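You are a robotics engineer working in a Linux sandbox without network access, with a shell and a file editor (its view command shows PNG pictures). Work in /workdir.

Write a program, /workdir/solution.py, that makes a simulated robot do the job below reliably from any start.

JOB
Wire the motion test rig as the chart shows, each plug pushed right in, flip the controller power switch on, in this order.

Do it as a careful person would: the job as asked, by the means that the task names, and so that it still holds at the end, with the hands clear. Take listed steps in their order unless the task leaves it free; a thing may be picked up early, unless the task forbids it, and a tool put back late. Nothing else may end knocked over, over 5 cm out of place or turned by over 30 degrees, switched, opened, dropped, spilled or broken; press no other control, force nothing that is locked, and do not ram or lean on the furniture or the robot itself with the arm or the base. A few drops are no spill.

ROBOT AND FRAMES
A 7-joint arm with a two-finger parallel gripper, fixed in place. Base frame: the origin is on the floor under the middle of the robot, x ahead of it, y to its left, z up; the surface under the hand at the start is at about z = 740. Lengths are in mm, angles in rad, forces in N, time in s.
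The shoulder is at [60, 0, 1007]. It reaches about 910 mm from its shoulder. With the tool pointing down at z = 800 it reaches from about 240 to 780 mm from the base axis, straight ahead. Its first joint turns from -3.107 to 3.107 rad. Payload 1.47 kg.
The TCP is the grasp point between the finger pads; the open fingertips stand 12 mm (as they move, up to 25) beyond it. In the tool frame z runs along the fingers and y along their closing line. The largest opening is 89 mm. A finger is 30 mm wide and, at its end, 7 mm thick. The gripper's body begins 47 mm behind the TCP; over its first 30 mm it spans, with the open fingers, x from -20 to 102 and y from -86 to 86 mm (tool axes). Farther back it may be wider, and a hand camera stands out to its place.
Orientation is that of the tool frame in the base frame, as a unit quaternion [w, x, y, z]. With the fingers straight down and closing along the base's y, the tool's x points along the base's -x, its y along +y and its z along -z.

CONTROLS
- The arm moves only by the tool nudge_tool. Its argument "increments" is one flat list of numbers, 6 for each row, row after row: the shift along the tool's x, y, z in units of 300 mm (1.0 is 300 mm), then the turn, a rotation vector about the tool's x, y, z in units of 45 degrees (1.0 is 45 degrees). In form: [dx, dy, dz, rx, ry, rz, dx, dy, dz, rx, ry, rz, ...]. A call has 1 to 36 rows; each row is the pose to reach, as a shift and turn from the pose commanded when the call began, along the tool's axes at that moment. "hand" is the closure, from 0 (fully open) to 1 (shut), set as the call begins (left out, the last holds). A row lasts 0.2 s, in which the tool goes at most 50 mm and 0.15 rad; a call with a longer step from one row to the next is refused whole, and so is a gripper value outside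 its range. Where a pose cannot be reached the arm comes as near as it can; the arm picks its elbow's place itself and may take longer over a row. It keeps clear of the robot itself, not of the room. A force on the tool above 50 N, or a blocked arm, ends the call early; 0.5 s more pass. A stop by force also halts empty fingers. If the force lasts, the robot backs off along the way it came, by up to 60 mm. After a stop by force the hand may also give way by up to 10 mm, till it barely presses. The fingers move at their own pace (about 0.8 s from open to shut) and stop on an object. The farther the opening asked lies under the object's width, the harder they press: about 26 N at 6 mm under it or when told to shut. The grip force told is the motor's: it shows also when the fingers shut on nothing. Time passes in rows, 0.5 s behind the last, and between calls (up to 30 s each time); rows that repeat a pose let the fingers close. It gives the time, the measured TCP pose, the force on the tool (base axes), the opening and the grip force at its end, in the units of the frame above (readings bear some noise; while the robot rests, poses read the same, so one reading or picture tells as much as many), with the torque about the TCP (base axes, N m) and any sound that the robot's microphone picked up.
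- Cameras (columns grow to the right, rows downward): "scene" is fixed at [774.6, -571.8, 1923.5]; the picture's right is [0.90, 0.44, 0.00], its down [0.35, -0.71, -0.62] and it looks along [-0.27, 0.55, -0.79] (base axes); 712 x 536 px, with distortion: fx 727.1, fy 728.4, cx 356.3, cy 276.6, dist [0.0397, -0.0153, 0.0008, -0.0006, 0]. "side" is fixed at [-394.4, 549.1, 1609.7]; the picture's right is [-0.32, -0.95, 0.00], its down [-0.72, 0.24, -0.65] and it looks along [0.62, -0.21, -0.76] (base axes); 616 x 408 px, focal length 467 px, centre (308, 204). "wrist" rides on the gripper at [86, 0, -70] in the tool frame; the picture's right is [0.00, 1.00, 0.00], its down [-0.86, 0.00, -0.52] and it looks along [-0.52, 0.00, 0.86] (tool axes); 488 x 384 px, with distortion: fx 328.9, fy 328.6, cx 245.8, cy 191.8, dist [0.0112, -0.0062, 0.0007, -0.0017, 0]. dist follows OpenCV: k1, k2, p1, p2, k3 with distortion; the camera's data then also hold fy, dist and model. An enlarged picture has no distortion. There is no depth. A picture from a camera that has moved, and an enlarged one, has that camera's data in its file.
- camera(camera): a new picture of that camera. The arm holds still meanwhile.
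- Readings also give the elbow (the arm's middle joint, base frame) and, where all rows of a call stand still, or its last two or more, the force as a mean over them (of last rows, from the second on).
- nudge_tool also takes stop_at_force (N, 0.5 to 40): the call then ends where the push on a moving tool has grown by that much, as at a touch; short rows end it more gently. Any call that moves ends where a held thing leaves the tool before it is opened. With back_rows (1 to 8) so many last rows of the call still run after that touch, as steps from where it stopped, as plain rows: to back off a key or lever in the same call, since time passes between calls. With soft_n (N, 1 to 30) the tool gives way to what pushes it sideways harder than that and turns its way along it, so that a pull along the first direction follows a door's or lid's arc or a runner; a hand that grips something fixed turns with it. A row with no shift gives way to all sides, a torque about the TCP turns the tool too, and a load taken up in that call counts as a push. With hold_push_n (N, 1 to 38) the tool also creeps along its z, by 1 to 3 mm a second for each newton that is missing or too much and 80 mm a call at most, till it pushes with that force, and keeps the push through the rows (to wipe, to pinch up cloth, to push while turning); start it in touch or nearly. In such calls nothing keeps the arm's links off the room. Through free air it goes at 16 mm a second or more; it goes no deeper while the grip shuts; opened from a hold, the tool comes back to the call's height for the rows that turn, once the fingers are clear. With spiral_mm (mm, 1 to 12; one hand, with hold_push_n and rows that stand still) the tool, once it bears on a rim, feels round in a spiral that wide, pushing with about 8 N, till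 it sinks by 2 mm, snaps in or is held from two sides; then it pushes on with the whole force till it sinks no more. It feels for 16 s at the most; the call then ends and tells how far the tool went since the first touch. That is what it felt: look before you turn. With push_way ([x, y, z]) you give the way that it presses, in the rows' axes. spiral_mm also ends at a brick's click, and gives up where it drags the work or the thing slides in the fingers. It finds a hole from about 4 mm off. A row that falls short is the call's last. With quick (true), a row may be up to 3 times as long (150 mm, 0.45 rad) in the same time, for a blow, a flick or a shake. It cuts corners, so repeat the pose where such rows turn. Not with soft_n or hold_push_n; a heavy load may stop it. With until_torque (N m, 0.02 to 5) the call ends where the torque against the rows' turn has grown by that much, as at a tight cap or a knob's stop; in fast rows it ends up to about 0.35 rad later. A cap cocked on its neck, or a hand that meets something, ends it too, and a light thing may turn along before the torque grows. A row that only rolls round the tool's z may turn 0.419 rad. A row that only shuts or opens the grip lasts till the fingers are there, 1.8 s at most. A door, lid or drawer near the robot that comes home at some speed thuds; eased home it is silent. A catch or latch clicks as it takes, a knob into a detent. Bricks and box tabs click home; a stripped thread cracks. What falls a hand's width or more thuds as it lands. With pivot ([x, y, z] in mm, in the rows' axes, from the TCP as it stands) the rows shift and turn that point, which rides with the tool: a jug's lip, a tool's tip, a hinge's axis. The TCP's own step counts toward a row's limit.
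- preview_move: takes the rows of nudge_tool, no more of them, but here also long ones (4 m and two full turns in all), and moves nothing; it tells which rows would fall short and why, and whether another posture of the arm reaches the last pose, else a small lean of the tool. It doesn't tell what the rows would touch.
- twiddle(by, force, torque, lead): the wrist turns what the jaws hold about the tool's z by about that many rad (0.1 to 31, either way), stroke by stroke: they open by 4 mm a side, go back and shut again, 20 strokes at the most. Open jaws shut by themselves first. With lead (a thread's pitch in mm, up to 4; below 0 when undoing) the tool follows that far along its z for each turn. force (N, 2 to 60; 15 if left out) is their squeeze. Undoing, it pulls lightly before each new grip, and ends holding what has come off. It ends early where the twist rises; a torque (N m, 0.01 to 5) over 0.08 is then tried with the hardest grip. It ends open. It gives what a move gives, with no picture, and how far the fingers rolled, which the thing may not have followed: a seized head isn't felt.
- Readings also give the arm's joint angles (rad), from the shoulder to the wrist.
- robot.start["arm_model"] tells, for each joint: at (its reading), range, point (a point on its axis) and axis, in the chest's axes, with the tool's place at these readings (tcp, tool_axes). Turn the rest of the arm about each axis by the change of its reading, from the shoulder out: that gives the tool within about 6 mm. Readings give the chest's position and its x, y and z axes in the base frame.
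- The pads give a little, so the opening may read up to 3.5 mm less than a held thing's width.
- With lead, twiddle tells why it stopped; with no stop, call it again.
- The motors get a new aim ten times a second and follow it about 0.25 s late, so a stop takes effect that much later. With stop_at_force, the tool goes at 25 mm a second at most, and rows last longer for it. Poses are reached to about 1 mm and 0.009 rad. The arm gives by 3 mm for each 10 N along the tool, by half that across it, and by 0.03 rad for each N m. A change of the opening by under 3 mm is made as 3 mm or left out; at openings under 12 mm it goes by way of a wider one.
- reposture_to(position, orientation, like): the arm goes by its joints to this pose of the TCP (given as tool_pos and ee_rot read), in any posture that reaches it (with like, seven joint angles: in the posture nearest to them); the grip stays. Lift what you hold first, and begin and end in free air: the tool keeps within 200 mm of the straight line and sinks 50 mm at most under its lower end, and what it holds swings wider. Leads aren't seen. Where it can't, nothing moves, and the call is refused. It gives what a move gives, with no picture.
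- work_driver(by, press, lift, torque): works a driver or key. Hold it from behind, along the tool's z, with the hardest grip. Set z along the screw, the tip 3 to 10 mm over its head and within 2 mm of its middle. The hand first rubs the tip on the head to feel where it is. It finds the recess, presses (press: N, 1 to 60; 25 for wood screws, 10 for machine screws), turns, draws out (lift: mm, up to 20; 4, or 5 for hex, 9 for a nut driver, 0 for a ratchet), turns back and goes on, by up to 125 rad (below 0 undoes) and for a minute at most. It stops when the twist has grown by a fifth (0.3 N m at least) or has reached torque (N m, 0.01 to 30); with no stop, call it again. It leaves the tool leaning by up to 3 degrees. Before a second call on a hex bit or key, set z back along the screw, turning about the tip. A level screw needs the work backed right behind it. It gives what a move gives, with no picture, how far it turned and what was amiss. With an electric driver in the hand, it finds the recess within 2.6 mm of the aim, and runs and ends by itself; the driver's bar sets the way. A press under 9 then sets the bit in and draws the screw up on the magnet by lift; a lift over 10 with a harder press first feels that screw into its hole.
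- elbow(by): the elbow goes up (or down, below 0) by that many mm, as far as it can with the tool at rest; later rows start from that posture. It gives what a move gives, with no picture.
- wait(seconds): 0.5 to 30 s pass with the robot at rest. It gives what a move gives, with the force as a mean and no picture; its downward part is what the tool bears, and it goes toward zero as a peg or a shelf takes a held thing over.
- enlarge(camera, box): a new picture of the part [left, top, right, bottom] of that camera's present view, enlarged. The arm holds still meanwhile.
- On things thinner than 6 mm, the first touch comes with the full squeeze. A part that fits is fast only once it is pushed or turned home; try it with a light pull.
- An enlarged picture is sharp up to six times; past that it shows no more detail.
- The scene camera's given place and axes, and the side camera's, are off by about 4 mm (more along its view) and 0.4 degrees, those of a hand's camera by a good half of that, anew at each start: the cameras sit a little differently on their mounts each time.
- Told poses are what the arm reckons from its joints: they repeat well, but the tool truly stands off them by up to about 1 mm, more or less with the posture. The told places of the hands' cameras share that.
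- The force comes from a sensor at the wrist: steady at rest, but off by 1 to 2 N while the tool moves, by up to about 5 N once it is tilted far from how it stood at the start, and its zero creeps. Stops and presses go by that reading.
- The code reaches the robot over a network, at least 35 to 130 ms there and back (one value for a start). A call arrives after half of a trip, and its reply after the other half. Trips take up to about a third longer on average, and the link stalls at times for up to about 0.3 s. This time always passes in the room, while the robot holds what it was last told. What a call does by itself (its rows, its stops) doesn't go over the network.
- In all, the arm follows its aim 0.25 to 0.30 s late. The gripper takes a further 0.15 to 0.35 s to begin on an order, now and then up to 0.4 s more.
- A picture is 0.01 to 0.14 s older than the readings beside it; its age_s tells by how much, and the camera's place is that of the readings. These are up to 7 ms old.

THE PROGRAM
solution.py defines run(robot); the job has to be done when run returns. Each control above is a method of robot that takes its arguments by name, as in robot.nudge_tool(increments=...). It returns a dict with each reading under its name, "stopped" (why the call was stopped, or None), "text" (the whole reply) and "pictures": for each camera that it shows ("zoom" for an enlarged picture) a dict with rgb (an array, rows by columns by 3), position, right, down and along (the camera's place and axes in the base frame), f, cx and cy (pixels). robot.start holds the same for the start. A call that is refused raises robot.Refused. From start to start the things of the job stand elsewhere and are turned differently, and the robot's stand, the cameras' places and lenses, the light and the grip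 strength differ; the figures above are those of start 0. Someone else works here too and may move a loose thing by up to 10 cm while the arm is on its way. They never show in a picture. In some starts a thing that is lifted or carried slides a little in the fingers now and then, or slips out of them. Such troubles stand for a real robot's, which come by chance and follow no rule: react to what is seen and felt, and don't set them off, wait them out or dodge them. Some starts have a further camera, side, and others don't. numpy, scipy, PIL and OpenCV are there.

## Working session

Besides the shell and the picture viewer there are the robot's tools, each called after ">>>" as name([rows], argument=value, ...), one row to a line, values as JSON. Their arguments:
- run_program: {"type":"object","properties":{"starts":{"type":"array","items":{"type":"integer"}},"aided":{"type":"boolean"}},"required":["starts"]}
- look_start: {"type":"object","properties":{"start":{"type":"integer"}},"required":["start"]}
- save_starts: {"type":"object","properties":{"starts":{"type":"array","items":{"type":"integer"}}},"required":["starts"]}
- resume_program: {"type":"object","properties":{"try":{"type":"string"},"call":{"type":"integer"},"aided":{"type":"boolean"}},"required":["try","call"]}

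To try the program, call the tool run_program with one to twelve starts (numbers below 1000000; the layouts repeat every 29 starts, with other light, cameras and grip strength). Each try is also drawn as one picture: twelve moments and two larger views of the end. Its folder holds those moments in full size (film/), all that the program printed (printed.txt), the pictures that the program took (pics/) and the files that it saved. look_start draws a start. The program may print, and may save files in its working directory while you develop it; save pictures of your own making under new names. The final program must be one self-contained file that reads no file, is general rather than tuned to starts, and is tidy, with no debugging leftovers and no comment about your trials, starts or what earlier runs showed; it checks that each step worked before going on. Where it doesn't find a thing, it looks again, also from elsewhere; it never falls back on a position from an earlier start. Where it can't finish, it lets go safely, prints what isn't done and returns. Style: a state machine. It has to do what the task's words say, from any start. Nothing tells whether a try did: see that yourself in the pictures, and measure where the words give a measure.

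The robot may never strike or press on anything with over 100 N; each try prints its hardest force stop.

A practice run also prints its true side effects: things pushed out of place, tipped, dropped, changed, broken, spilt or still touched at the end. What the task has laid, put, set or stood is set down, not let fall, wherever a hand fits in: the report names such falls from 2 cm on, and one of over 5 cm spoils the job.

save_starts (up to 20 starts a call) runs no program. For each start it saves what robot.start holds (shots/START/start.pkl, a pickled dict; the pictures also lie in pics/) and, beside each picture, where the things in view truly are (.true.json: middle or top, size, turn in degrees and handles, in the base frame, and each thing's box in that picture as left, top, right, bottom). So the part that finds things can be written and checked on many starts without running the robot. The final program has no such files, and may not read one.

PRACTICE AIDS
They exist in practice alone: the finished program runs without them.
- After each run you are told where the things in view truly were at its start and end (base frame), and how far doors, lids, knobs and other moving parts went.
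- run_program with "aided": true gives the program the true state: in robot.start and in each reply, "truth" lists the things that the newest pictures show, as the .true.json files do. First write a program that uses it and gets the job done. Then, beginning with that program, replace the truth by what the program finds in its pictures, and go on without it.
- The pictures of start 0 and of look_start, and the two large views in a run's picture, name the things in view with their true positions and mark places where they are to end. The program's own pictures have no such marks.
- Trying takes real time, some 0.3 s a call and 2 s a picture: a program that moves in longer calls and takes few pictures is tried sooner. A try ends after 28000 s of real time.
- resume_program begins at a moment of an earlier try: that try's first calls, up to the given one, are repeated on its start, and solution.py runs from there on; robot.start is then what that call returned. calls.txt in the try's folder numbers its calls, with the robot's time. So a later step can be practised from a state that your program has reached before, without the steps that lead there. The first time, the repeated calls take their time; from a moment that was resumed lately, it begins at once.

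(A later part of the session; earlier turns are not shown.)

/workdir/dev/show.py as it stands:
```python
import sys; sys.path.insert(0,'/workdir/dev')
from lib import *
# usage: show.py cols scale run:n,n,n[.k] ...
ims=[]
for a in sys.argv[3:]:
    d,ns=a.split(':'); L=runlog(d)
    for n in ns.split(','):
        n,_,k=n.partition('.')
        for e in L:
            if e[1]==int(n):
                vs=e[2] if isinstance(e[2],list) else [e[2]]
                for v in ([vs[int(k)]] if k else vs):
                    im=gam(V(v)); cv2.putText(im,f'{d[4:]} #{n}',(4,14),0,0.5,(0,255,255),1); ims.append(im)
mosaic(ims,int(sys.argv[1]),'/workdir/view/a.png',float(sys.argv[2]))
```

>>> run_program(starts=[129,120,126,104,105,106,113,107,108,109,110,115])

```text
start 129: the program ran to its end; ended at 896 s after 513 calls; force stops 0; side effects: none; picture: runs/028_start129/film.png
truly, at the start (base frame, mm): red lead middle [150.0, 417.0, 743.0]; red plug middle [13.0, 542.0, 747.0], turned 48.0 degrees; red plug middle [286.0, 292.0, 747.0], turned -133.0 degrees; green lead middle [254.0, 505.0, 744.0]; green plug middle [94.0, 598.0, 747.0], turned 60.0 degrees; green plug middle [415.0, 413.0, 747.0], turned -120.0 degrees; blue lead middle [252.0, 589.0, 743.0]; blue plug middle [170.0, 753.0, 747.0], turned 27.0 degrees; blue plug middle [338.0, 428.0, 748.0], turned -150.0 degrees; white lead middle [560.0, 215.0, 744.0]; white plug middle [431.0, 344.0, 747.0], turned 44.0 degrees; white plug middle [684.0, 80.0, 747.0], turned -139.0 degrees; yellow lead middle [609.0, 170.0, 744.0]; yellow plug middle [462.0, 282.0, 747.0], turned 50.0 degrees; yellow plug middle [761.0, 65.0, 747.0], turned -123.0 degrees; controller power switch middle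 [554.0, 370.0, 818.0], turned to -0.0 degrees (shut 0.0, open 50.0)
truly, at the end (base frame, mm): red lead middle [285.0, 461.0, 759.0]; red plug middle [288.0, 587.0, 778.0], turned -44.0 degrees; red plug middle [410.0, 465.0, 778.0], turned -45.0 degrees; green lead middle [337.0, 407.0, 760.0]; green plug middle [350.0, 525.0, 778.0], turned 135.0 degrees; green plug middle [441.0, 433.0, 778.0], turned 135.0 degrees; blue lead middle [463.0, 283.0, 759.0]; blue plug middle [472.0, 401.0, 778.0], turned -45.0 degrees; blue plug middle [590.0, 282.0, 778.0], turned -45.0 degrees; white lead middle [516.0, 239.0, 758.0]; white plug middle [504.0, 372.0, 778.0], turned -45.0 degrees; white plug middle [645.0, 231.0, 778.0], turned -45.0 degrees; yellow lead middle [565.0, 201.0, 761.0]; yellow plug middle [536.0, 340.0, 778.0], turned -45.0 degrees; yellow plug middle [694.0, 181.0, 778.0], turned -45.0 degrees; controller power switch middle [562.0, 378.0, 818.0], turned to 50.0 degrees (shut 0.0, open 50.0)
truly, parts that move: controller power switch turns from 0 (shut) to 50 (open) degrees: -0 at the start, -0 to 50 on the way, 50 at the end
the controller is switched on
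896 {'survey': 16, 'insert': 12, 'lay_aside': 4, 'slide': 1} {'Y motor': 3, 'controller Y': 1}

start 120: the program ran to its end; ended at 1022 s after 583 calls; force stops 1, the hardest at 52 N; side effects: none; picture: runs/028_start120/film.png
truly, at the start (base frame, mm): red lead middle [36.0, 542.0, 746.0]; red plug middle [-101.0, 667.0, 747.0], turned 51.0 degrees; red plug middle [186.0, 434.0, 747.0], turned -129.0 degrees; green lead middle [106.0, 491.0, 747.0]; green plug middle [-52.0, 587.0, 747.0], turned 59.0 degrees; green plug middle [266.0, 397.0, 747.0], turned -121.0 degrees; blue lead middle [118.0, 408.0, 743.0]; blue plug middle [7.0, 555.0, 747.0], turned 37.0 degrees; blue plug middle [228.0, 262.0, 747.0], turned -143.0 degrees; white lead middle [530.0, 142.0, 744.0]; white plug middle [370.0, 233.0, 747.0], turned 68.0 degrees; white plug middle [672.0, 23.0, 747.0], turned -136.0 degrees; yellow lead middle [451.0, 260.0, 743.0]; yellow plug middle [352.0, 415.0, 747.0], turned 36.0 degrees; yellow plug middle [551.0, 104.0, 747.0], turned -141.0 degrees; controller power switch middle [448.0, 405.0, 818.0], turned to -0.0 degrees (shut 0.0, open 50.0)
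truly, at the end (base frame, mm): red lead middle [189.0, 489.0, 763.0]; red plug middle [181.0, 622.0, 778.0], turned -43.0 degrees; red plug middle [304.0, 500.0, 778.0], turned -45.0 degrees; green lead middle [240.0, 438.0, 761.0]; green plug middle [244.0, 560.0, 778.0], turned -43.0 degrees; green plug middle [336.0, 468.0, 778.0], turned -43.0 degrees; blue lead middle [343.0, 349.0, 766.0]; blue plug middle [365.0, 437.0, 778.0], turned -47.0 degrees; blue plug middle [484.0, 318.0, 778.0], turned -47.0 degrees; white lead middle [408.0, 274.0, 759.0]; white plug middle [398.0, 407.0, 778.0], turned -45.0 degrees; white plug middle [539.0, 266.0, 778.0], turned -45.0 degrees; yellow lead middle [453.0, 237.0, 758.0]; yellow plug middle [429.0, 376.0, 778.0], turned -45.0 degrees; yellow plug middle [588.0, 217.0, 778.0], turned -45.0 degrees; controller power switch middle [456.0, 414.0, 818.0], turned to 50.0 degrees (shut 0.0, open 50.0)
truly, parts that move: controller power switch turns from 0 (shut) to 50 (open) degrees: -0 at the start, -0 to 50 on the way, 50 at the end
the controller is switched on
1022 {'survey': 20, 'insert': 10, 'slide': 6, 'lay_aside': 1, 'let_go': 2} {'Y motor': 0.3, 'controller X': 3.4999999999999996}

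start 126: the program ran to its end; ended at 785 s after 442 calls; force stops 0; side effects: none; picture: runs/028_start126/film.png
truly, at the start (base frame, mm): red lead middle [28.0, 563.0, 743.0]; red plug middle [-108.0, 688.0, 747.0], turned 47.0 degrees; red plug middle [165.0, 438.0, 747.0], turned -131.0 degrees; green lead middle [148.0, 555.0, 744.0]; green plug middle [-12.0, 651.0, 747.0], turned 63.0 degrees; green plug middle [293.0, 438.0, 747.0], turned -135.0 degrees; blue lead middle [117.0, 512.0, 743.0]; blue plug middle [50.0, 682.0, 747.0], turned 20.0 degrees; blue plug middle [195.0, 347.0, 747.0], turned -153.0 degrees; white lead middle [263.0, 305.0, 743.0]; white plug middle [113.0, 414.0, 747.0], turned 54.0 degrees; white plug middle [414.0, 197.0, 747.0], turned -126.0 degrees; yellow lead middle [578.0, 300.0, 743.0]; yellow plug middle [433.0, 416.0, 747.0], turned 51.0 degrees; yellow plug middle [723.0, 185.0, 747.0], turned -129.0 degrees; controller power switch middle [412.0, 511.0, 818.0], turned to -0.0 degrees (shut 0.0, open 50.0)
truly, at the end (base frame, mm): red lead middle [143.0, 603.0, 762.0]; red plug middle [146.0, 729.0, 778.0], turned -45.0 degrees; red plug middle [269.0, 606.0, 778.0], turned -45.0 degrees; green lead middle [185.0, 556.0, 759.0]; green plug middle [208.0, 667.0, 778.0], turned -45.0 degrees; green plug middle [301.0, 575.0, 778.0], turned -45.0 degrees; blue lead middle [322.0, 428.0, 758.0]; blue plug middle [330.0, 542.0, 778.0], turned -45.0 degrees; blue plug middle [449.0, 424.0, 778.0], turned -45.0 degrees; white lead middle [371.0, 376.0, 759.0]; white plug middle [363.0, 513.0, 778.0], turned -45.0 degrees; white plug middle [504.0, 372.0, 778.0], turned -45.0 degrees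; yellow lead middle [418.0, 343.0, 758.0]; yellow plug middle [394.0, 482.0, 778.0], turned -45.0 degrees; yellow plug middle [553.0, 323.0, 778.0], turned -45.0 degrees; controller power switch middle [421.0, 520.0, 818.0], turned to 50.0 degrees (shut 0.0, open 50.0)
truly, parts that move: controller power switch turns from 0 (shut) to 50 (open) degrees: -0 at the start, -0 to 50 on the way, 50 at the end
the controller is switched on
784 {'survey': 14, 'insert': 10, 'slide': 1} {'controller PROBE': 2.3}

start 104: the program ran to its end; ended at 688 s after 393 calls; force stops 0; side effects: none; picture: runs/028_start104/film.png
truly, at the start (base frame, mm): red lead middle [120.0, 462.0, 743.0]; red plug middle [-6.0, 597.0, 747.0], turned 43.0 degrees; red plug middle [246.0, 326.0, 747.0], turned -137.0 degrees; green lead middle [130.0, 586.0, 743.0]; green plug middle [-35.0, 668.0, 747.0], turned 63.0 degrees; green plug middle [296.0, 503.0, 747.0], turned -117.0 degrees; blue lead middle [216.0, 533.0, 744.0]; blue plug middle [106.0, 679.0, 747.0], turned 44.0 degrees; blue plug middle [361.0, 415.0, 747.0], turned -136.0 degrees; white lead middle [445.0, 299.0, 743.0]; white plug middle [366.0, 467.0, 747.0], turned 25.0 degrees; white plug middle [523.0, 131.0, 747.0], turned -155.0 degrees; yellow lead middle [640.0, 224.0, 743.0]; yellow plug middle [479.0, 315.0, 747.0], turned 61.0 degrees; yellow plug middle [802.0, 133.0, 747.0], turned -119.0 degrees; controller power switch middle [483.0, 441.0, 818.0], turned to -0.0 degrees (shut 0.0, open 50.0)
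truly, at the end (base frame, mm): red lead middle [214.0, 532.0, 761.0]; red plug middle [217.0, 658.0, 777.0], turned -45.0 degrees; red plug middle [340.0, 535.0, 778.0], turned -45.0 degrees; green lead middle [254.0, 487.0, 758.0]; green plug middle [279.0, 596.0, 778.0], turned -45.0 degrees; green plug middle [371.0, 504.0, 778.0], turned -45.0 degrees; blue lead middle [379.0, 362.0, 758.0]; blue plug middle [401.0, 472.0, 778.0], turned -45.0 degrees; blue plug middle [520.0, 353.0, 778.0], turned -46.0 degrees; white lead middle [444.0, 309.0, 758.0]; white plug middle [434.0, 442.0, 778.0], turned -45.0 degrees; white plug middle [574.0, 302.0, 778.0], turned -45.0 degrees; yellow lead middle [489.0, 273.0, 758.0]; yellow plug middle [465.0, 411.0, 778.0], turned -45.0 degrees; yellow plug middle [624.0, 252.0, 778.0], turned -45.0 degrees; controller power switch middle [491.0, 449.0, 818.0], turned to 50.0 degrees (shut 0.0, open 50.0)
truly, parts that move: controller power switch turns from 0 (shut) to 50 (open) degrees: -0 at the start, -0 to 50 on the way, 50 at the end
the controller is switched on
687 {'survey': 12, 'insert': 10, 'lay_aside': 1} {'X motor': 1}

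start 105: the program ran to its end; ended at 665 s after 389 calls; force stops 0; side effects: none; picture: runs/028_start105/film.png
truly, at the start (base frame, mm): red lead middle [130.0, 510.0, 743.0]; red plug middle [-15.0, 625.0, 747.0], turned 52.0 degrees; red plug middle [275.0, 395.0, 747.0], turned -128.0 degrees; green lead middle [200.0, 608.0, 744.0]; green plug middle [49.0, 712.0, 747.0], turned 55.0 degrees; green plug middle [358.0, 512.0, 747.0], turned -120.0 degrees; blue lead middle [279.0, 545.0, 744.0]; blue plug middle [162.0, 684.0, 747.0], turned 40.0 degrees; blue plug middle [401.0, 413.0, 747.0], turned -133.0 degrees; white lead middle [633.0, 154.0, 743.0]; white plug middle [470.0, 242.0, 747.0], turned 62.0 degrees; white plug middle [796.0, 65.0, 747.0], turned -118.0 degrees; yellow lead middle [616.0, 235.0, 743.0]; yellow plug middle [466.0, 344.0, 747.0], turned 54.0 degrees; yellow plug middle [767.0, 126.0, 747.0], turned -126.0 degrees; controller power switch middle [554.0, 441.0, 818.0], turned to -0.0 degrees (shut 0.0, open 50.0)
truly, at the end (base frame, mm): red lead middle [284.0, 532.0, 761.0]; red plug middle [287.0, 658.0, 778.0], turned -45.0 degrees; red plug middle [411.0, 535.0, 778.0], turned -45.0 degrees; green lead middle [326.0, 486.0, 758.0]; green plug middle [350.0, 596.0, 777.0], turned -45.0 degrees; green plug middle [442.0, 504.0, 778.0], turned -45.0 degrees; blue lead middle [462.0, 353.0, 759.0]; blue plug middle [472.0, 472.0, 778.0], turned -45.0 degrees; blue plug middle [590.0, 353.0, 778.0], turned -45.0 degrees; white lead middle [514.0, 310.0, 759.0]; white plug middle [504.0, 442.0, 778.0], turned -45.0 degrees; white plug middle [645.0, 302.0, 778.0], turned -45.0 degrees;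 yellow lead middle [559.0, 273.0, 758.0]; yellow plug middle [536.0, 411.0, 778.0], turned -45.0 degrees; yellow plug middle [694.0, 252.0, 778.0], turned -45.0 degrees; controller power switch middle [562.0, 449.0, 818.0], turned to 50.0 degrees (shut 0.0, open 50.0)
truly, parts that move: controller power switch turns from 0 (shut) to 50 (open) degrees: -0 at the start, -0 to 50 on the way, 50 at the end
the controller is switched on
665 {'survey': 12, 'insert': 10, 'slide': 1} {'controller FAN': 0.3}

start 106: the program ran to its end; ended at 1136 s after 653 calls; force stops 0; side effects: none; picture: runs/028_start106/film.png
truly, at the start (base frame, mm): red lead middle [56.0, 438.0, 743.0]; red plug middle [-74.0, 570.0, 747.0], turned 45.0 degrees; red plug middle [186.0, 307.0, 747.0], turned -135.0 degrees; green lead middle [233.0, 477.0, 744.0]; green plug middle [131.0, 631.0, 747.0], turned 34.0 degrees; green plug middle [335.0, 323.0, 747.0], turned -146.0 degrees; blue lead middle [152.0, 544.0, 744.0]; blue plug middle [2.0, 650.0, 747.0], turned 55.0 degrees; blue plug middle [301.0, 438.0, 747.0], turned -126.0 degrees; white lead middle [397.0, 119.0, 743.0]; white plug middle [260.0, 243.0, 747.0], turned 48.0 degrees; white plug middle [534.0, -6.0, 747.0], turned -132.0 degrees; yellow lead middle [517.0, 213.0, 743.0]; yellow plug middle [378.0, 335.0, 747.0], turned 49.0 degrees; yellow plug middle [657.0, 91.0, 747.0], turned -131.0 degrees; controller power switch middle [483.0, 370.0, 818.0], turned to -0.0 degrees (shut 0.0, open 50.0)
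truly, at the end (base frame, mm): red lead middle [214.0, 462.0, 759.0]; red plug middle [217.0, 587.0, 778.0], turned -44.0 degrees; red plug middle [340.0, 465.0, 778.0], turned -45.0 degrees; green lead middle [292.0, 460.0, 763.0]; green plug middle [279.0, 526.0, 778.0], turned -45.0 degrees; green plug middle [371.0, 433.0, 778.0], turned 136.0 degrees; blue lead middle [385.0, 319.0, 756.0]; blue plug middle [401.0, 401.0, 778.0], turned -46.0 degrees; blue plug middle [520.0, 282.0, 778.0], turned -45.0 degrees; white lead middle [443.0, 239.0, 759.0]; white plug middle [434.0, 372.0, 778.0], turned -45.0 degrees; white plug middle [574.0, 231.0, 778.0], turned -45.0 degrees; yellow lead middle [488.0, 202.0, 758.0]; yellow plug middle [465.0, 341.0, 778.0], turned -45.0 degrees; yellow plug middle [624.0, 181.0, 778.0], turned -45.0 degrees; controller power switch middle [483.0, 370.0, 818.0], turned to -0.0 degrees (shut 0.0, open 50.0)
truly, parts that move: controller power switch turns from 0 (shut) to 50 (open) degrees: -0 at the start, -0 to -0 on the way, -0 at the end
not done: green plug into Y motor
not done: power switch
1136 {'survey': 18, 'insert': 12, 'lay_aside': 2, 'slide': 4, 'let_go': 1, 'reseat': 3} {'Y motor': 6}

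start 113: the program ran to its end; ended at 709 s after 395 calls; force stops 1, the hardest at 50 N; side effects: none; picture: runs/028_start113/film.png
truly, at the start (base frame, mm): red lead middle [-21.0, 489.0, 743.0]; red plug middle [-155.0, 616.0, 747.0], turned 47.0 degrees; red plug middle [114.0, 362.0, 747.0], turned -133.0 degrees; green lead middle [175.0, 568.0, 743.0]; green plug middle [54.0, 708.0, 747.0], turned 41.0 degrees; green plug middle [294.0, 427.0, 747.0], turned -139.0 degrees; blue lead middle [188.0, 547.0, 744.0]; blue plug middle [40.0, 654.0, 747.0], turned 54.0 degrees; blue plug middle [337.0, 440.0, 747.0], turned -126.0 degrees; white lead middle [426.0, 199.0, 744.0]; white plug middle [256.0, 272.0, 747.0], turned 64.0 degrees; white plug middle [594.0, 121.0, 747.0], turned -119.0 degrees; yellow lead middle [458.0, 195.0, 743.0]; yellow plug middle [356.0, 348.0, 747.0], turned 34.0 degrees; yellow plug middle [557.0, 39.0, 747.0], turned -144.0 degrees; controller power switch middle [412.0, 441.0, 818.0], turned to -0.0 degrees (shut 0.0, open 50.0)
truly, at the end (base frame, mm): red lead middle [143.0, 533.0, 758.0]; red plug middle [146.0, 658.0, 778.0], turned -45.0 degrees; red plug middle [269.0, 535.0, 778.0], turned -45.0 degrees; green lead middle [232.0, 473.0, 758.0]; green plug middle [209.0, 596.0, 778.0], turned -44.0 degrees; green plug middle [301.0, 504.0, 778.0], turned -43.0 degrees; blue lead middle [324.0, 359.0, 755.0]; blue plug middle [330.0, 472.0, 778.0], turned -45.0 degrees; blue plug middle [449.0, 353.0, 778.0], turned -45.0 degrees; white lead middle [383.0, 305.0, 760.0]; white plug middle [363.0, 442.0, 778.0], turned -45.0 degrees; white plug middle [504.0, 302.0, 778.0], turned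 -45.0 degrees; yellow lead middle [416.0, 275.0, 759.0]; yellow plug middle [394.0, 411.0, 778.0], turned -45.0 degrees; yellow plug middle [553.0, 252.0, 778.0], turned -45.0 degrees; controller power switch middle [420.0, 449.0, 818.0], turned to 50.0 degrees (shut 0.0, open 50.0)
truly, parts that move: controller power switch turns from 0 (shut) to 50 (open) degrees: -0 at the start, -0 to 50 on the way, 50 at the end
the controller is switched on
709 {'survey': 12, 'insert': 10, 'slide': 1} {'controller FAN': 0.3}

start 107: the program ran to its end; ended at 644 s after 374 calls; force stops 0; side effects: none; picture: runs/028_start107/film.png
truly, at the start (base frame, mm): red lead middle [183.0, 537.0, 744.0]; red plug middle [17.0, 619.0, 747.0], turned 65.0 degrees; red plug middle [344.0, 447.0, 747.0], turned -120.0 degrees; green lead middle [169.0, 565.0, 743.0]; green plug middle [56.0, 708.0, 747.0], turned 43.0 degrees; green plug middle [283.0, 422.0, 747.0], turned -134.0 degrees; blue lead middle [281.0, 629.0, 743.0]; blue plug middle [147.0, 754.0, 747.0], turned 47.0 degrees; blue plug middle [415.0, 504.0, 747.0], turned -133.0 degrees; white lead middle [594.0, 222.0, 743.0]; white plug middle [491.0, 376.0, 747.0], turned 34.0 degrees; white plug middle [696.0, 68.0, 747.0], turned -146.0 degrees; yellow lead middle [583.0, 253.0, 744.0]; yellow plug middle [438.0, 368.0, 747.0], turned 52.0 degrees; yellow plug middle [729.0, 138.0, 747.0], turned -128.0 degrees; controller power switch middle [518.0, 476.0, 818.0], turned to -0.0 degrees (shut 0.0, open 50.0)
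truly, at the end (base frame, mm): red lead middle [250.0, 568.0, 758.0]; red plug middle [252.0, 694.0, 778.0], turned -45.0 degrees; red plug middle [375.0, 571.0, 778.0], turned -45.0 degrees; green lead middle [290.0, 522.0, 758.0]; green plug middle [314.0, 631.0, 778.0], turned -45.0 degrees; green plug middle [406.0, 540.0, 777.0], turned -45.0 degrees; blue lead middle [433.0, 382.0, 759.0]; blue plug middle [436.0, 507.0, 777.0], turned -45.0 degrees; blue plug middle [555.0, 388.0, 778.0], turned -45.0 degrees; white lead middle [494.0, 348.0, 761.0]; white plug middle [469.0, 478.0, 778.0], turned -45.0 degrees; white plug middle [610.0, 337.0, 778.0], turned -45.0 degrees; yellow lead middle [531.0, 309.0, 759.0]; yellow plug middle [500.0, 447.0, 778.0], turned -45.0 degrees; yellow plug middle [659.0, 287.0, 778.0], turned -45.0 degrees; controller power switch middle [527.0, 484.0, 818.0], turned to 50.0 degrees (shut 0.0, open 50.0)
truly, parts that move: controller power switch turns from 0 (shut) to 50 (open) degrees: -0 at the start, -0 to 50 on the way, 50 at the end
the controller is switched on
644 {'survey': 11, 'insert': 10} {}

start 108: the program ran to its end; ended at 767 s after 439 calls; force stops 0; side effects: none; picture: runs/028_start108/film.png
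truly, at the start (base frame, mm): red lead middle [421.0, 407.0, 744.0]; red plug middle [481.0, 581.0, 747.0], turned -17.0 degrees; red plug middle [375.0, 231.0, 747.0], turned 170.0 degrees; green lead middle [439.0, 373.0, 744.0]; green plug middle [431.0, 556.0, 747.0], turned -5.0 degrees; green plug middle [460.0, 191.0, 747.0], turned -176.0 degrees; blue lead middle [505.0, 294.0, 743.0]; blue plug middle [481.0, 475.0, 747.0], turned 8.0 degrees; blue plug middle [530.0, 112.0, 747.0], turned -172.0 degrees; white lead middle [425.0, -163.0, 747.0]; white plug middle [379.0, 17.0, 747.0], turned 15.0 degrees; white plug middle [474.0, -341.0, 747.0], turned -165.0 degrees; yellow lead middle [446.0, -77.0, 743.0]; yellow plug middle [449.0, 108.0, 747.0], turned -1.0 degrees; yellow plug middle [444.0, -263.0, 747.0], turned 179.0 degrees; controller power switch middle [603.0, 70.0, 818.0], turned to -0.0 degrees (shut 0.0, open 50.0)
truly, at the end (base frame, mm): red lead middle [478.0, 328.0, 758.0]; red plug middle [569.0, 412.0, 778.0], turned -90.0 degrees; red plug middle [569.0, 238.0, 778.0], turned -90.0 degrees; green lead middle [474.0, 268.0, 758.0]; green plug middle [569.0, 324.0, 778.0], turned -91.0 degrees; green plug middle [569.0, 194.0, 778.0], turned -90.0 degrees; blue lead middle [478.0, 67.0, 758.0]; blue plug middle [567.0, 150.0, 778.0], turned -90.0 degrees; blue plug middle [567.0, -18.0, 778.0], turned -90.0 degrees; white lead middle [482.0, 4.0, 764.0]; white plug middle [569.0, 106.0, 778.0], turned -90.0 degrees; white plug middle [569.0, -93.0, 778.0], turned -90.0 degrees; yellow lead middle [488.0, -53.0, 759.0]; yellow plug middle [569.0, 62.0, 778.0], turned -90.0 degrees; yellow plug middle [569.0, -163.0, 778.0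], turned -90.0 degrees; controller power switch middle [615.0, 70.0, 818.0], turned to 50.0 degrees (shut 0.0, open 50.0)
truly, parts that move: controller power switch turns from 0 (shut) to 50 (open) degrees: -0 at the start, -0 to 50 on the way, 50 at the end
the controller is switched on
767 {'survey': 13, 'insert': 10, 'lay_aside': 1, 'slide': 1} {'controller FAN': 1, 'bed probe': 0.3}

start 109: the program ran to its end; ended at 682 s after 385 calls; force stops 0; side effects: none; picture: runs/028_start109/film.png
truly, at the start (base frame, mm): red lead middle [219.0, 450.0, 745.0]; red plug middle [104.0, 594.0, 747.0], turned 41.0 degrees; red plug middle [345.0, 314.0, 747.0], turned -139.0 degrees; green lead middle [145.0, 524.0, 743.0]; green plug middle [37.0, 676.0, 747.0], turned 40.0 degrees; green plug middle [276.0, 394.0, 747.0], turned -140.0 degrees; blue lead middle [231.0, 595.0, 743.0]; blue plug middle [140.0, 755.0, 747.0], turned 30.0 degrees; blue plug middle [321.0, 436.0, 747.0], turned -150.0 degrees; white lead middle [443.0, 164.0, 743.0]; white plug middle [301.0, 283.0, 747.0], turned 50.0 degrees; white plug middle [585.0, 45.0, 747.0], turned -130.0 degrees; yellow lead middle [569.0, 144.0, 743.0]; yellow plug middle [459.0, 292.0, 747.0], turned 37.0 degrees; yellow plug middle [680.0, -5.0, 747.0], turned -143.0 degrees; controller power switch middle [518.0, 405.0, 818.0], turned to -0.0 degrees (shut 0.0, open 50.0)
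truly, at the end (base frame, mm): red lead middle [291.0, 496.0, 759.0]; red plug middle [252.0, 623.0, 777.0], turned -45.0 degrees; red plug middle [375.0, 500.0, 778.0], turned -45.0 degrees; green lead middle [287.0, 453.0, 759.0]; green plug middle [314.0, 561.0, 778.0], turned -45.0 degrees; green plug middle [406.0, 469.0, 778.0], turned -46.0 degrees; blue lead middle [431.0, 314.0, 758.0]; blue plug middle [436.0, 436.0, 778.0], turned -45.0 degrees; blue plug middle [555.0, 318.0, 778.0], turned -45.0 degrees; white lead middle [478.0, 274.0, 760.0]; white plug middle [469.0, 407.0, 778.0], turned -45.0 degrees; white plug middle [610.0, 266.0, 778.0], turned -45.0 degrees; yellow lead middle [523.0, 238.0, 758.0]; yellow plug middle [500.0, 376.0, 778.0], turned -45.0 degrees; yellow plug middle [659.0, 217.0, 778.0], turned -45.0 degrees; controller power switch middle [527.0, 414.0, 818.0], turned to 50.0 degrees (shut 0.0, open 50.0)
truly, parts that move: controller power switch turns from 0 (shut) to 50 (open) degrees: -0 at the start, -0 to 50 on the way, 50 at the end
the controller is switched on
681 {'survey': 12, 'insert': 10} {'controller X': 1}

start 110: the program ran to its end; ended at 1050 s after 589 calls; force stops 0; side effects: none; picture: runs/028_start110/film.png
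truly, at the start (base frame, mm): red lead middle [259.0, 438.0, 744.0]; red plug middle [124.0, 561.0, 747.0], turned 47.0 degrees; red plug middle [392.0, 313.0, 747.0], turned -134.0 degrees; green lead middle [282.0, 415.0, 744.0]; green plug middle [177.0, 561.0, 747.0], turned 42.0 degrees; green plug middle [380.0, 261.0, 747.0], turned -144.0 degrees; blue lead middle [280.0, 573.0, 743.0]; blue plug middle [131.0, 679.0, 747.0], turned 55.0 degrees; blue plug middle [430.0, 467.0, 747.0], turned -125.0 degrees; white lead middle [663.0, 108.0, 744.0]; white plug middle [590.0, 277.0, 747.0], turned 28.0 degrees; white plug middle [755.0, -47.0, 747.0], turned -135.0 degrees; yellow lead middle [599.0, 200.0, 743.0]; yellow plug middle [468.0, 332.0, 747.0], turned 42.0 degrees; yellow plug middle [734.0, 71.0, 747.0], turned -139.0 degrees; controller power switch middle [589.0, 405.0, 818.0], turned to -0.0 degrees (shut 0.0, open 50.0)
truly, at the end (base frame, mm): red lead middle [297.0, 492.0, 755.0]; red plug middle [323.0, 623.0, 778.0], turned 136.0 degrees; red plug middle [354.0, 430.0, 765.0], turned -151.0 degrees; green lead middle [351.0, 464.0, 755.0]; green plug middle [385.0, 561.0, 778.0], turned -46.0 degrees; green plug middle [477.0, 469.0, 778.0], turned -45.0 degrees; blue lead middle [502.0, 314.0, 760.0]; blue plug middle [507.0, 436.0, 778.0], turned -45.0 degrees; blue plug middle [626.0, 317.0, 777.0], turned -45.0 degrees; white lead middle [549.0, 274.0, 759.0]; white plug middle [540.0, 407.0, 778.0], turned -45.0 degrees; white plug middle [680.0, 266.0, 777.0], turned -45.0 degrees; yellow lead middle [595.0, 237.0, 758.0]; yellow plug middle [571.0, 376.0, 778.0], turned -45.0 degrees; yellow plug middle [730.0, 217.0,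 778.0], turned -45.0 degrees; controller power switch middle [589.0, 405.0, 818.0], turned to -0.0 degrees (shut 0.0, open 50.0)
truly, parts that move: controller power switch turns from 0 (shut) to 50 (open) degrees: -0 at the start, -0 to -0 on the way, -0 at the end
not done: red plug into controller X
not done: power switch
1050 {'survey': 20, 'insert': 14, 'lay_aside': 7} {'controller X': 7}

start 115: the program ran to its end; ended at 648 s after 375 calls; force stops 0; side effects: none; picture: runs/028_start115/film.png
truly, at the start (base frame, mm): red lead middle [32.0, 553.0, 743.0]; red plug middle [-66.0, 710.0, 747.0], turned 32.0 degrees; red plug middle [130.0, 396.0, 747.0], turned -148.0 degrees; green lead middle [61.0, 403.0, 743.0]; green plug middle [-69.0, 534.0, 747.0], turned 45.0 degrees; green plug middle [192.0, 271.0, 747.0], turned -135.0 degrees; blue lead middle [194.0, 587.0, 743.0]; blue plug middle [103.0, 748.0, 747.0], turned 35.0 degrees; blue plug middle [314.0, 448.0, 747.0], turned -145.0 degrees; white lead middle [447.0, 246.0, 743.0]; white plug middle [316.0, 376.0, 747.0], turned 45.0 degrees; white plug middle [579.0, 115.0, 747.0], turned -135.0 degrees; yellow lead middle [352.0, 292.0, 743.0]; yellow plug middle [232.0, 433.0, 747.0], turned 40.0 degrees; yellow plug middle [473.0, 151.0, 747.0], turned -140.0 degrees; controller power switch middle [412.0, 441.0, 818.0], turned to -0.0 degrees (shut 0.0, open 50.0)
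truly, at the end (base frame, mm): red lead middle [143.0, 533.0, 759.0]; red plug middle [146.0, 658.0, 778.0], turned -45.0 degrees; red plug middle [269.0, 535.0, 778.0], turned -45.0 degrees; green lead middle [184.0, 486.0, 759.0]; green plug middle [208.0, 596.0, 778.0], turned -45.0 degrees; green plug middle [300.0, 504.0, 778.0], turned -45.0 degrees; blue lead middle [321.0, 354.0, 760.0]; blue plug middle [330.0, 472.0, 778.0], turned -45.0 degrees; blue plug middle [449.0, 353.0, 778.0], turned -45.0 degrees; white lead middle [372.0, 310.0, 759.0]; white plug middle [363.0, 442.0, 778.0], turned -45.0 degrees; white plug middle [504.0, 302.0, 778.0], turned -45.0 degrees; yellow lead middle [416.0, 272.0, 763.0]; yellow plug middle [394.0, 411.0, 778.0], turned -45.0 degrees; yellow plug middle [553.0, 252.0, 778.0], turned -45.0 degrees; controller power switch middle [421.0, 449.0, 818.0], turned to 50.0 degrees (shut 0.0, open 50.0)
truly, parts that move: controller power switch turns from 0 (shut) to 50 (open) degrees: -0 at the start, -0 to 50 on the way, 50 at the end
the controller is switched on
648 {'survey': 11, 'insert': 10} {}
```

```bash
cd /workdir; dev/sum.sh $(ls runs | grep ^028)
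```

```text
== 028_start104
#22 PROBE w14.0 8.8ok | bed probe w14.0 11.5ok | fan g(r0.2,l1.6,c0.8) w14.0 7.4ok | end stop w14.0 12.9ok | STOP w14.0 q0.6 11.2ok | FAN g(o24,l6,c1.5) w14.0 10.3ok | Y w14.7 14.2ok | Y motor w14.7 10.2ok | X motor w14.7 #294:lay_aside
#311 X w15.2 12.7ok | X motor w14.7 13.9ok | 650s inspect 3.5 3.5 3.25 3.25 3.25 3.0 3.25 3.0 3.5 3.25
#381 663s flip_switch
#392 684s finish
== 028_start105
#22 PROBE w14.1 10.8ok | end stop w14.1 9.1ok | STOP w14.1 11.6ok | bed probe w14.1 12.3ok | fan w14.1 12.7ok | FAN #187:slide ([234,-100],plug,[234,-100],by,[-92,-38])
#205 FAN g(o24,l6,c1.5) w14.1 9.7ok | Y w15.2 13.4ok | Y motor w14.7 13.4ok | X motor w14.7 14.3ok | X w14.7 12.4ok | 630s inspect 3.5 3.25 3.25 3.5 3.5 3.5 3.75 4.0 4.0 4.0
#378 642s flip_switch
#388 662s finish
== 028_start106
#23 bed probe w14.1 12.3ok | PROBE w14.1 10.8ok | fan g(p0.12,o21,c0.5) w14.1 11.9ok | FAN g(o24,l6,c1.5) w14.1 9.1ok | X motor w14.8 11.4ok | X w15.2 10.3ok | Y motor g(p0.12,r-0.1,l1.7,c0.6) w15.6 13.6F[-0.3,-3.5] dp-0.18 #239:lay_aside
#254 Y w14.8 14.2ok | end stop w14.1 q0.61 14.2ok | STOP w14.1 11.4ok | Y motor g(p0.12,o24,l6,c1.7) DF #357:slide ([271,-142],plug,[271,-142],by,[0,30])
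#375 Y motor g(o21,s-7,c3.1) w14.1 #385:lay_aside
#400 Y motor w15.6 13.2F[-0.6,3.0] #420:let_go
#432 Y motor g(p0.34,r0.28,o22.4,l1.52,c2.1) DF #446:slide ([256,-36],plug,[257,-48],by,[-35,-35])
#463 Y motor g(p0.34,r0.28,o22.4,l1.52,c2.1) DF #474:slide ([258,-36],plug,[259,-48],by,[19,-46])
#490 Y motor g(p0.34,r0.28,o22.4,l1.52,c2.1) DF #501:slide ([259,-35],plug,[261,-46],by,[-35,-35])
#522 Y motor g(p0.12,r0.1,l1.7,c0.6) w15.6 12.9ok | 1011s inspect 4.75 4.0 4.0 4.5 3.75 3.5 4.25 3.75 7.75 3.75 #562:reseat 2.0F[-0.6,3.1]
#574 1046s inspect 4.75 4.25 3.75 4.25 4.0 3.5 4.25 3.75 6.5 3.75 #591:reseat 0.7F[-0.6,3.9]
#604 1083s inspect 4.75 4.25 3.5 4.0 3.75 3.25 4.25 3.75 7.25 4.0 #621:reseat 1.5F[-0.7,3.7]
#634 1119s inspect 5.0 4.5 3.75 4.25 3.75 3.5 4.25 4.0 7.0 3.75
#652 1134s finish
== 028_start107
#23 STOP w14.0 q0.61 14.5ok | end stop w14.0 13.8ok | bed probe w14.0 13.0ok | PROBE w14.0 13.2ok | fan g(r0.28,l1.52,c1.1) w14.8 10.7ok | FAN w14.0 10.1ok | X motor w14.8 15.2ok | X w14.8 15.6ok | Y motor w15.2 12.0ok | Y w15.2 12.2ok | 608s inspect 3.25 2.5 2.5 3.25 3.5 3.25 4.25 3.75 4.25 4.0
#361 619s flip_switch
#373 641s finish
== 028_start108
#27 fan w14.4 4.0ok | FAN g(o24,l6,c1.5) w14.1 #75:lay_aside
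#91 Y w14.8 9.1ok | Y motor w15.2 9.5ok | X w14.8 13.0ok | X motor w14.8 11.8ok | bed probe #234:slide ([-330,-140],plug,[-314,-134],by,[35,35])
#254 bed probe g(o24,l6,c1.5) w14.1 12.1ok | PROBE w14.1 9.1ok | end stop w14.1 12.8ok | STOP w14.1 10.0ok | FAN w14.1 12.3ok | 728s inspect 3.5 3.25 3.0 2.5 3.0 3.0 3.0 3.75 3.25 3.5
#427 741s flip_switch
#438 764s finish
== 028_start109
#23 PROBE w14.1 10.5ok | bed probe g(p0.22,r-0.1,o21.5,l1.7,c1.1) w14.4 7.2ok | fan w14.1 12.4ok | X g(o24,l6,c1.5)
#133 end stop w14.1 10.8ok | STOP g(o24,l6,c1.5) w14.1 8.1ok | X w14.8 10.3ok | FAN w14.1 12.6ok | Y g(o24,l6,c1.5) w15.2 dp-0.105 13.9ok | Y motor w15.2 12.8ok | X motor w15.2 12.1ok | 642s inspect 3.25 3.0 3.0 3.0 3.0 3.0 3.0 2.75 3.25 3.0
#373 657s flip_switch
#384 679s finish
== 028_start110
#23 bed probe w13.9 14.0ok | PROBE w13.9 11.4ok | STOP w13.9 14.4ok | end stop w13.9 13.1ok | fan g(p0.12,r0.1,l1.7,c0.6) w14.5 9.4ok | FAN w13.9 8.5ok | Y w14.9 13.5ok | Y motor w15.2 13.3ok | X w13.9 q0.61 20.2F[0.1,0.2] q0.56 dp-0.47 #313:lay_aside
#328 X w13.9 q0.6 dp-0.167 15.2F[0.1,-5.6] dp-0.542 #348:lay_aside
#363 X motor w14.9 15.0ok | X w13.9 q0.6 dp-0.154 16.9F[-0.2,-6.1] dp-0.558 #418:lay_aside
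#432 X w13.9 #446:lay_aside
#460 X w13.9 q0.61 20.7F[0.3,-0.4] q0.58 dp-0.506 #483:lay_aside
#498 X g(o24,l6,c1.5) w15.2 22.0F[0.8,-6.9] #519:lay_aside
#533 X g(o24,l6,c1.5) w13.9 #545:lay_aside
#588 1046s finish
== 028_start113
#24 Y w14.7 7.7ok | Y motor g(p0.12,r-0.1,l1.7,c0.6) w15.6 10.1ok | bed probe w14.1 11.5ok | PROBE w14.1 11.6ok | fan w14.1 11.2ok | FAN #192:slide ([233,-162],plug,[244,-166],by,[-120,-50]) LIMIT
#213 end stop w14.1 11.6ok | STOP w14.1 10.5ok | FAN g(o24,l6,c1.7) w14.1 12.2ok | X motor w14.7 13.0ok | X w15.2 12.6ok | 671s inspect 3.75 3.25 3.25 3.25 3.25 2.75 3.25 3.25 3.25 3.5
#383 684s flip_switch
#394 706s finish
== 028_start115
#25 fan g(r0.2,l1.6,c0.8) w14.8 3.5ok | FAN w13.9 5.5ok | STOP g(o24,l6,c1.5) w13.9 11.8ok | PROBE w13.9 10.7ok | end stop w13.9 11.2ok | bed probe w13.9 11.9ok | X w14.8 12.3ok | X motor w15.1 12.1ok | Y motor w14.8 12.5ok | Y w14.8 10.3ok | 610s inspect 2.25 2.25 2.25 2.25 2.0 1.75 2.25 2.0 2.25 2.25
#362 623s flip_switch
#374 645s finish
== 028_start120
#24 end stop w14.1 6.7ok | PROBE g(r-0.2,l1.6,c0.8) w14.1 5.0ok | STOP w14.1 q0.58 7.4ok | bed probe w14.1 10.3ok | Y w14.7 12.7ok | Y motor #188:slide ([447,-180],plug,[458,-183],by,[-71,71])
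#212 Y motor g(o21,s-7,l6,c4.3) w15.2 #221:lay_aside
#237 Y motor w14.7 11.1ok | FAN w14.1 10.1ok | fan w14.1 12.1ok | X motor w14.7 11.5ok | X #370:slide ([117,-85],plug,[121,-89],by,[50,-0])
#389 X #391:slide ([118,-84],plug,[122,-86],by,[-0,-130]) LIMIT short
#414 X(0.77) #420:slide ([98,-110],cord,[111,-169],by,[75,-0])
#439 X(0.93) g(o21,s11,l6,c2.8) w14.7 #450:let_go
#463 X g(o24,l6,c2.6) w14.4 #474:let_go
#486 X(0.9) #488:slide ([90,-103],cord,[123,-187],by,[69,29])
#507 X #509:slide ([99,-115],plug,[106,-133],by,[38,-92])
#530 X g(o21,s11,l6,c3.1) w15.2 8.8ok | 984s inspect 2.75 2.5 2.75 2.5 2.75 3.0 2.75 2.75 2.5 3.5
#570 997s flip_switch
#582 1019s finish
== 028_start126
#25 Y w14.8 6.3ok | Y motor w14.8 8.8ok | STOP w13.9 10.0ok | end stop w13.9 14.5ok | PROBE g(r-0.36,l1.44,c1.4)
#186 FAN w13.9 13.2ok | X g(o24,l6,c1.5) w14.8 12.7ok | X motor w14.8 short 13.0ok short short short
#284 bed probe w13.9 12.7ok | PROBE
#331 PROBE #340:slide ([-56,-17],cord,[-63,-64],by,[-29,-69])
#360 PROBE w13.9 16.2ok | fan w13.9 9.2ok | 746s inspect 3.0 3.25 3.25 3.5 3.25 2.75 2.75 3.5 3.25 3.5
#430 759s flip_switch
#441 782s finish
== 028_start129
#22 bed probe w14.0 11.0ok | PROBE g(o24,l6,c1.5) w14.0 15.8ok | end stop w14.0 16.8ok | STOP g(p0.22,o21,c0.7) w14.0 8.7ok | fan g(o24,l6,c1.5) w14.0 9.5ok | FAN g(o24,l6,c1.5) w14.4 11.4ok | Y motor w14.0 20.4F[1.1,-4.3] q0.58 dp-0.512 #240:lay_aside
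#257 Y motor w14.0 q0.6 20.0F[0.8,-0.9] q0.51 dp-0.394 #276:lay_aside
#291 X motor w15.2 13.1ok | X w14.8 15.6ok | Y #360:slide ([-6,-88],cord,[82,-143],by,[120,-50])
#375 Y motor w14.8 dp-0.324 #388:lay_aside
#403 Y g(o21,s-7,c3.1) w14.8 #414:lay_aside
#429 Y w14.8 15.0ok | Y motor w14.8 14.7ok | 858s inspect 4.0 4.0 4.25 4.5 4.25 4.0 4.75 4.5 3.75 4.5
#502 871s flip_switch
#512 892s finish
```

```bash
cd /workdir; F() { sed 's/the force on the tool changed by as much as was.\{0,5\}//;s/stopped in //' | cut -c1-190; }; grep -B4 -A1 'passed its limit' runs/028_start{113,120}/log.txt -h | F; grep SHORT runs/028_start126/log.txt | F; grep -B2 -A5 "'r': -0.36" runs/028_start126/log.txt | F; python3 dev/show.py 4 0.9 028_start106:$(grep 'gap #.*Y motor' runs/028_start106/log.txt | head -2 | grep -o '#[0-9]*' | tr -d '#' | tr '\n' ',' | sed 's/,$//') 028_start110:$(grep 'held #' runs/028_start110/log.txt | sed -n '9p' | grep -o '#[0-9]*' | tr -d '#'),330
```

```text
     table #192 b(232,-161,108|1.29) r(159,-245,-87|1.35)
#192 344s slide ([0.8, 0.1, 0.6], 88.9)
     slideplan ([233.0, -162.0], 'plug', [244.0, -166.0], 'by', [-120.0, -50.0])
     #199 STOP row 12:  F [-0.5, -0.3, 0.7] z 778.2 w 0.0
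     #201 STOP row 5: the force on the tool passed its limit at 50 N (the   F [-0.1, -0.2, 0.7] z 777.9 w 0.0
#203 364s survey 
--
     slideplan ([118.0, -84.0], 'plug', [122.0, -86.0], 'by', [-0.0, -130.0])
     #398 STOP row 12:  F [-0.5, 0.0, 0.7] z 779.1 w 0.0
     #400 STOP row 30:  F [-0.3, 4.3, 0.0] z 778.2 w 0.0
#402 723s survey 
     #405 STOP row 1: the force on the tool passed its limit at 52 N (the   F [2.8, 22.9, -11.9] z 904.5 w 0.0
     #406 SHORT : row 1 (row 1: the arm can't take that pose from this posture; short by 0.0 mm and 0.052 rad)
     #267 SHORT : row 11 (row 11: the arm is stretched; short by 0.0 mm and 0.0 rad)
     #268 SHORT : row 1 (row 1: the arm is stretched; short by 0.0 mm and 0.0 rad)
     #271 SHORT : row 2 (row 2: the arm is stretched; short by 20.0 mm and 0.0 rad)
     #275 SHORT : row 2 (row 2: the arm is stretched; short by 19.0 mm and 0.0 rad)
#159 281s aim ('yellow', 'controller PROBE', 1.36)
     table #162 y(-84,-31,96|1.36)
#162 287s grip {'p': 0.0, 'r': -0.36, 'o': 26, 's': 5, 'l': np.float64(1.44), 'c': 1.4}
     #170 STOP row 2:   F [0.2, 0.1, 2.2] z 772.8 w 16.8
     #172 STOP row 1: the held thing left the tool; the commanded pose is   F [0.6, -0.1, 1.6] z 776.0 w 0.0
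#175 309s survey 
     table #186 b(369,-118,68|1.23) b(10,-167,-96|1.15) r(128,-136,-61|1.30) r(481,-220,91|1.28) y(-446,10,-85|1.36) y(-83,-22,93|1.34)
#186 325s choose 
```

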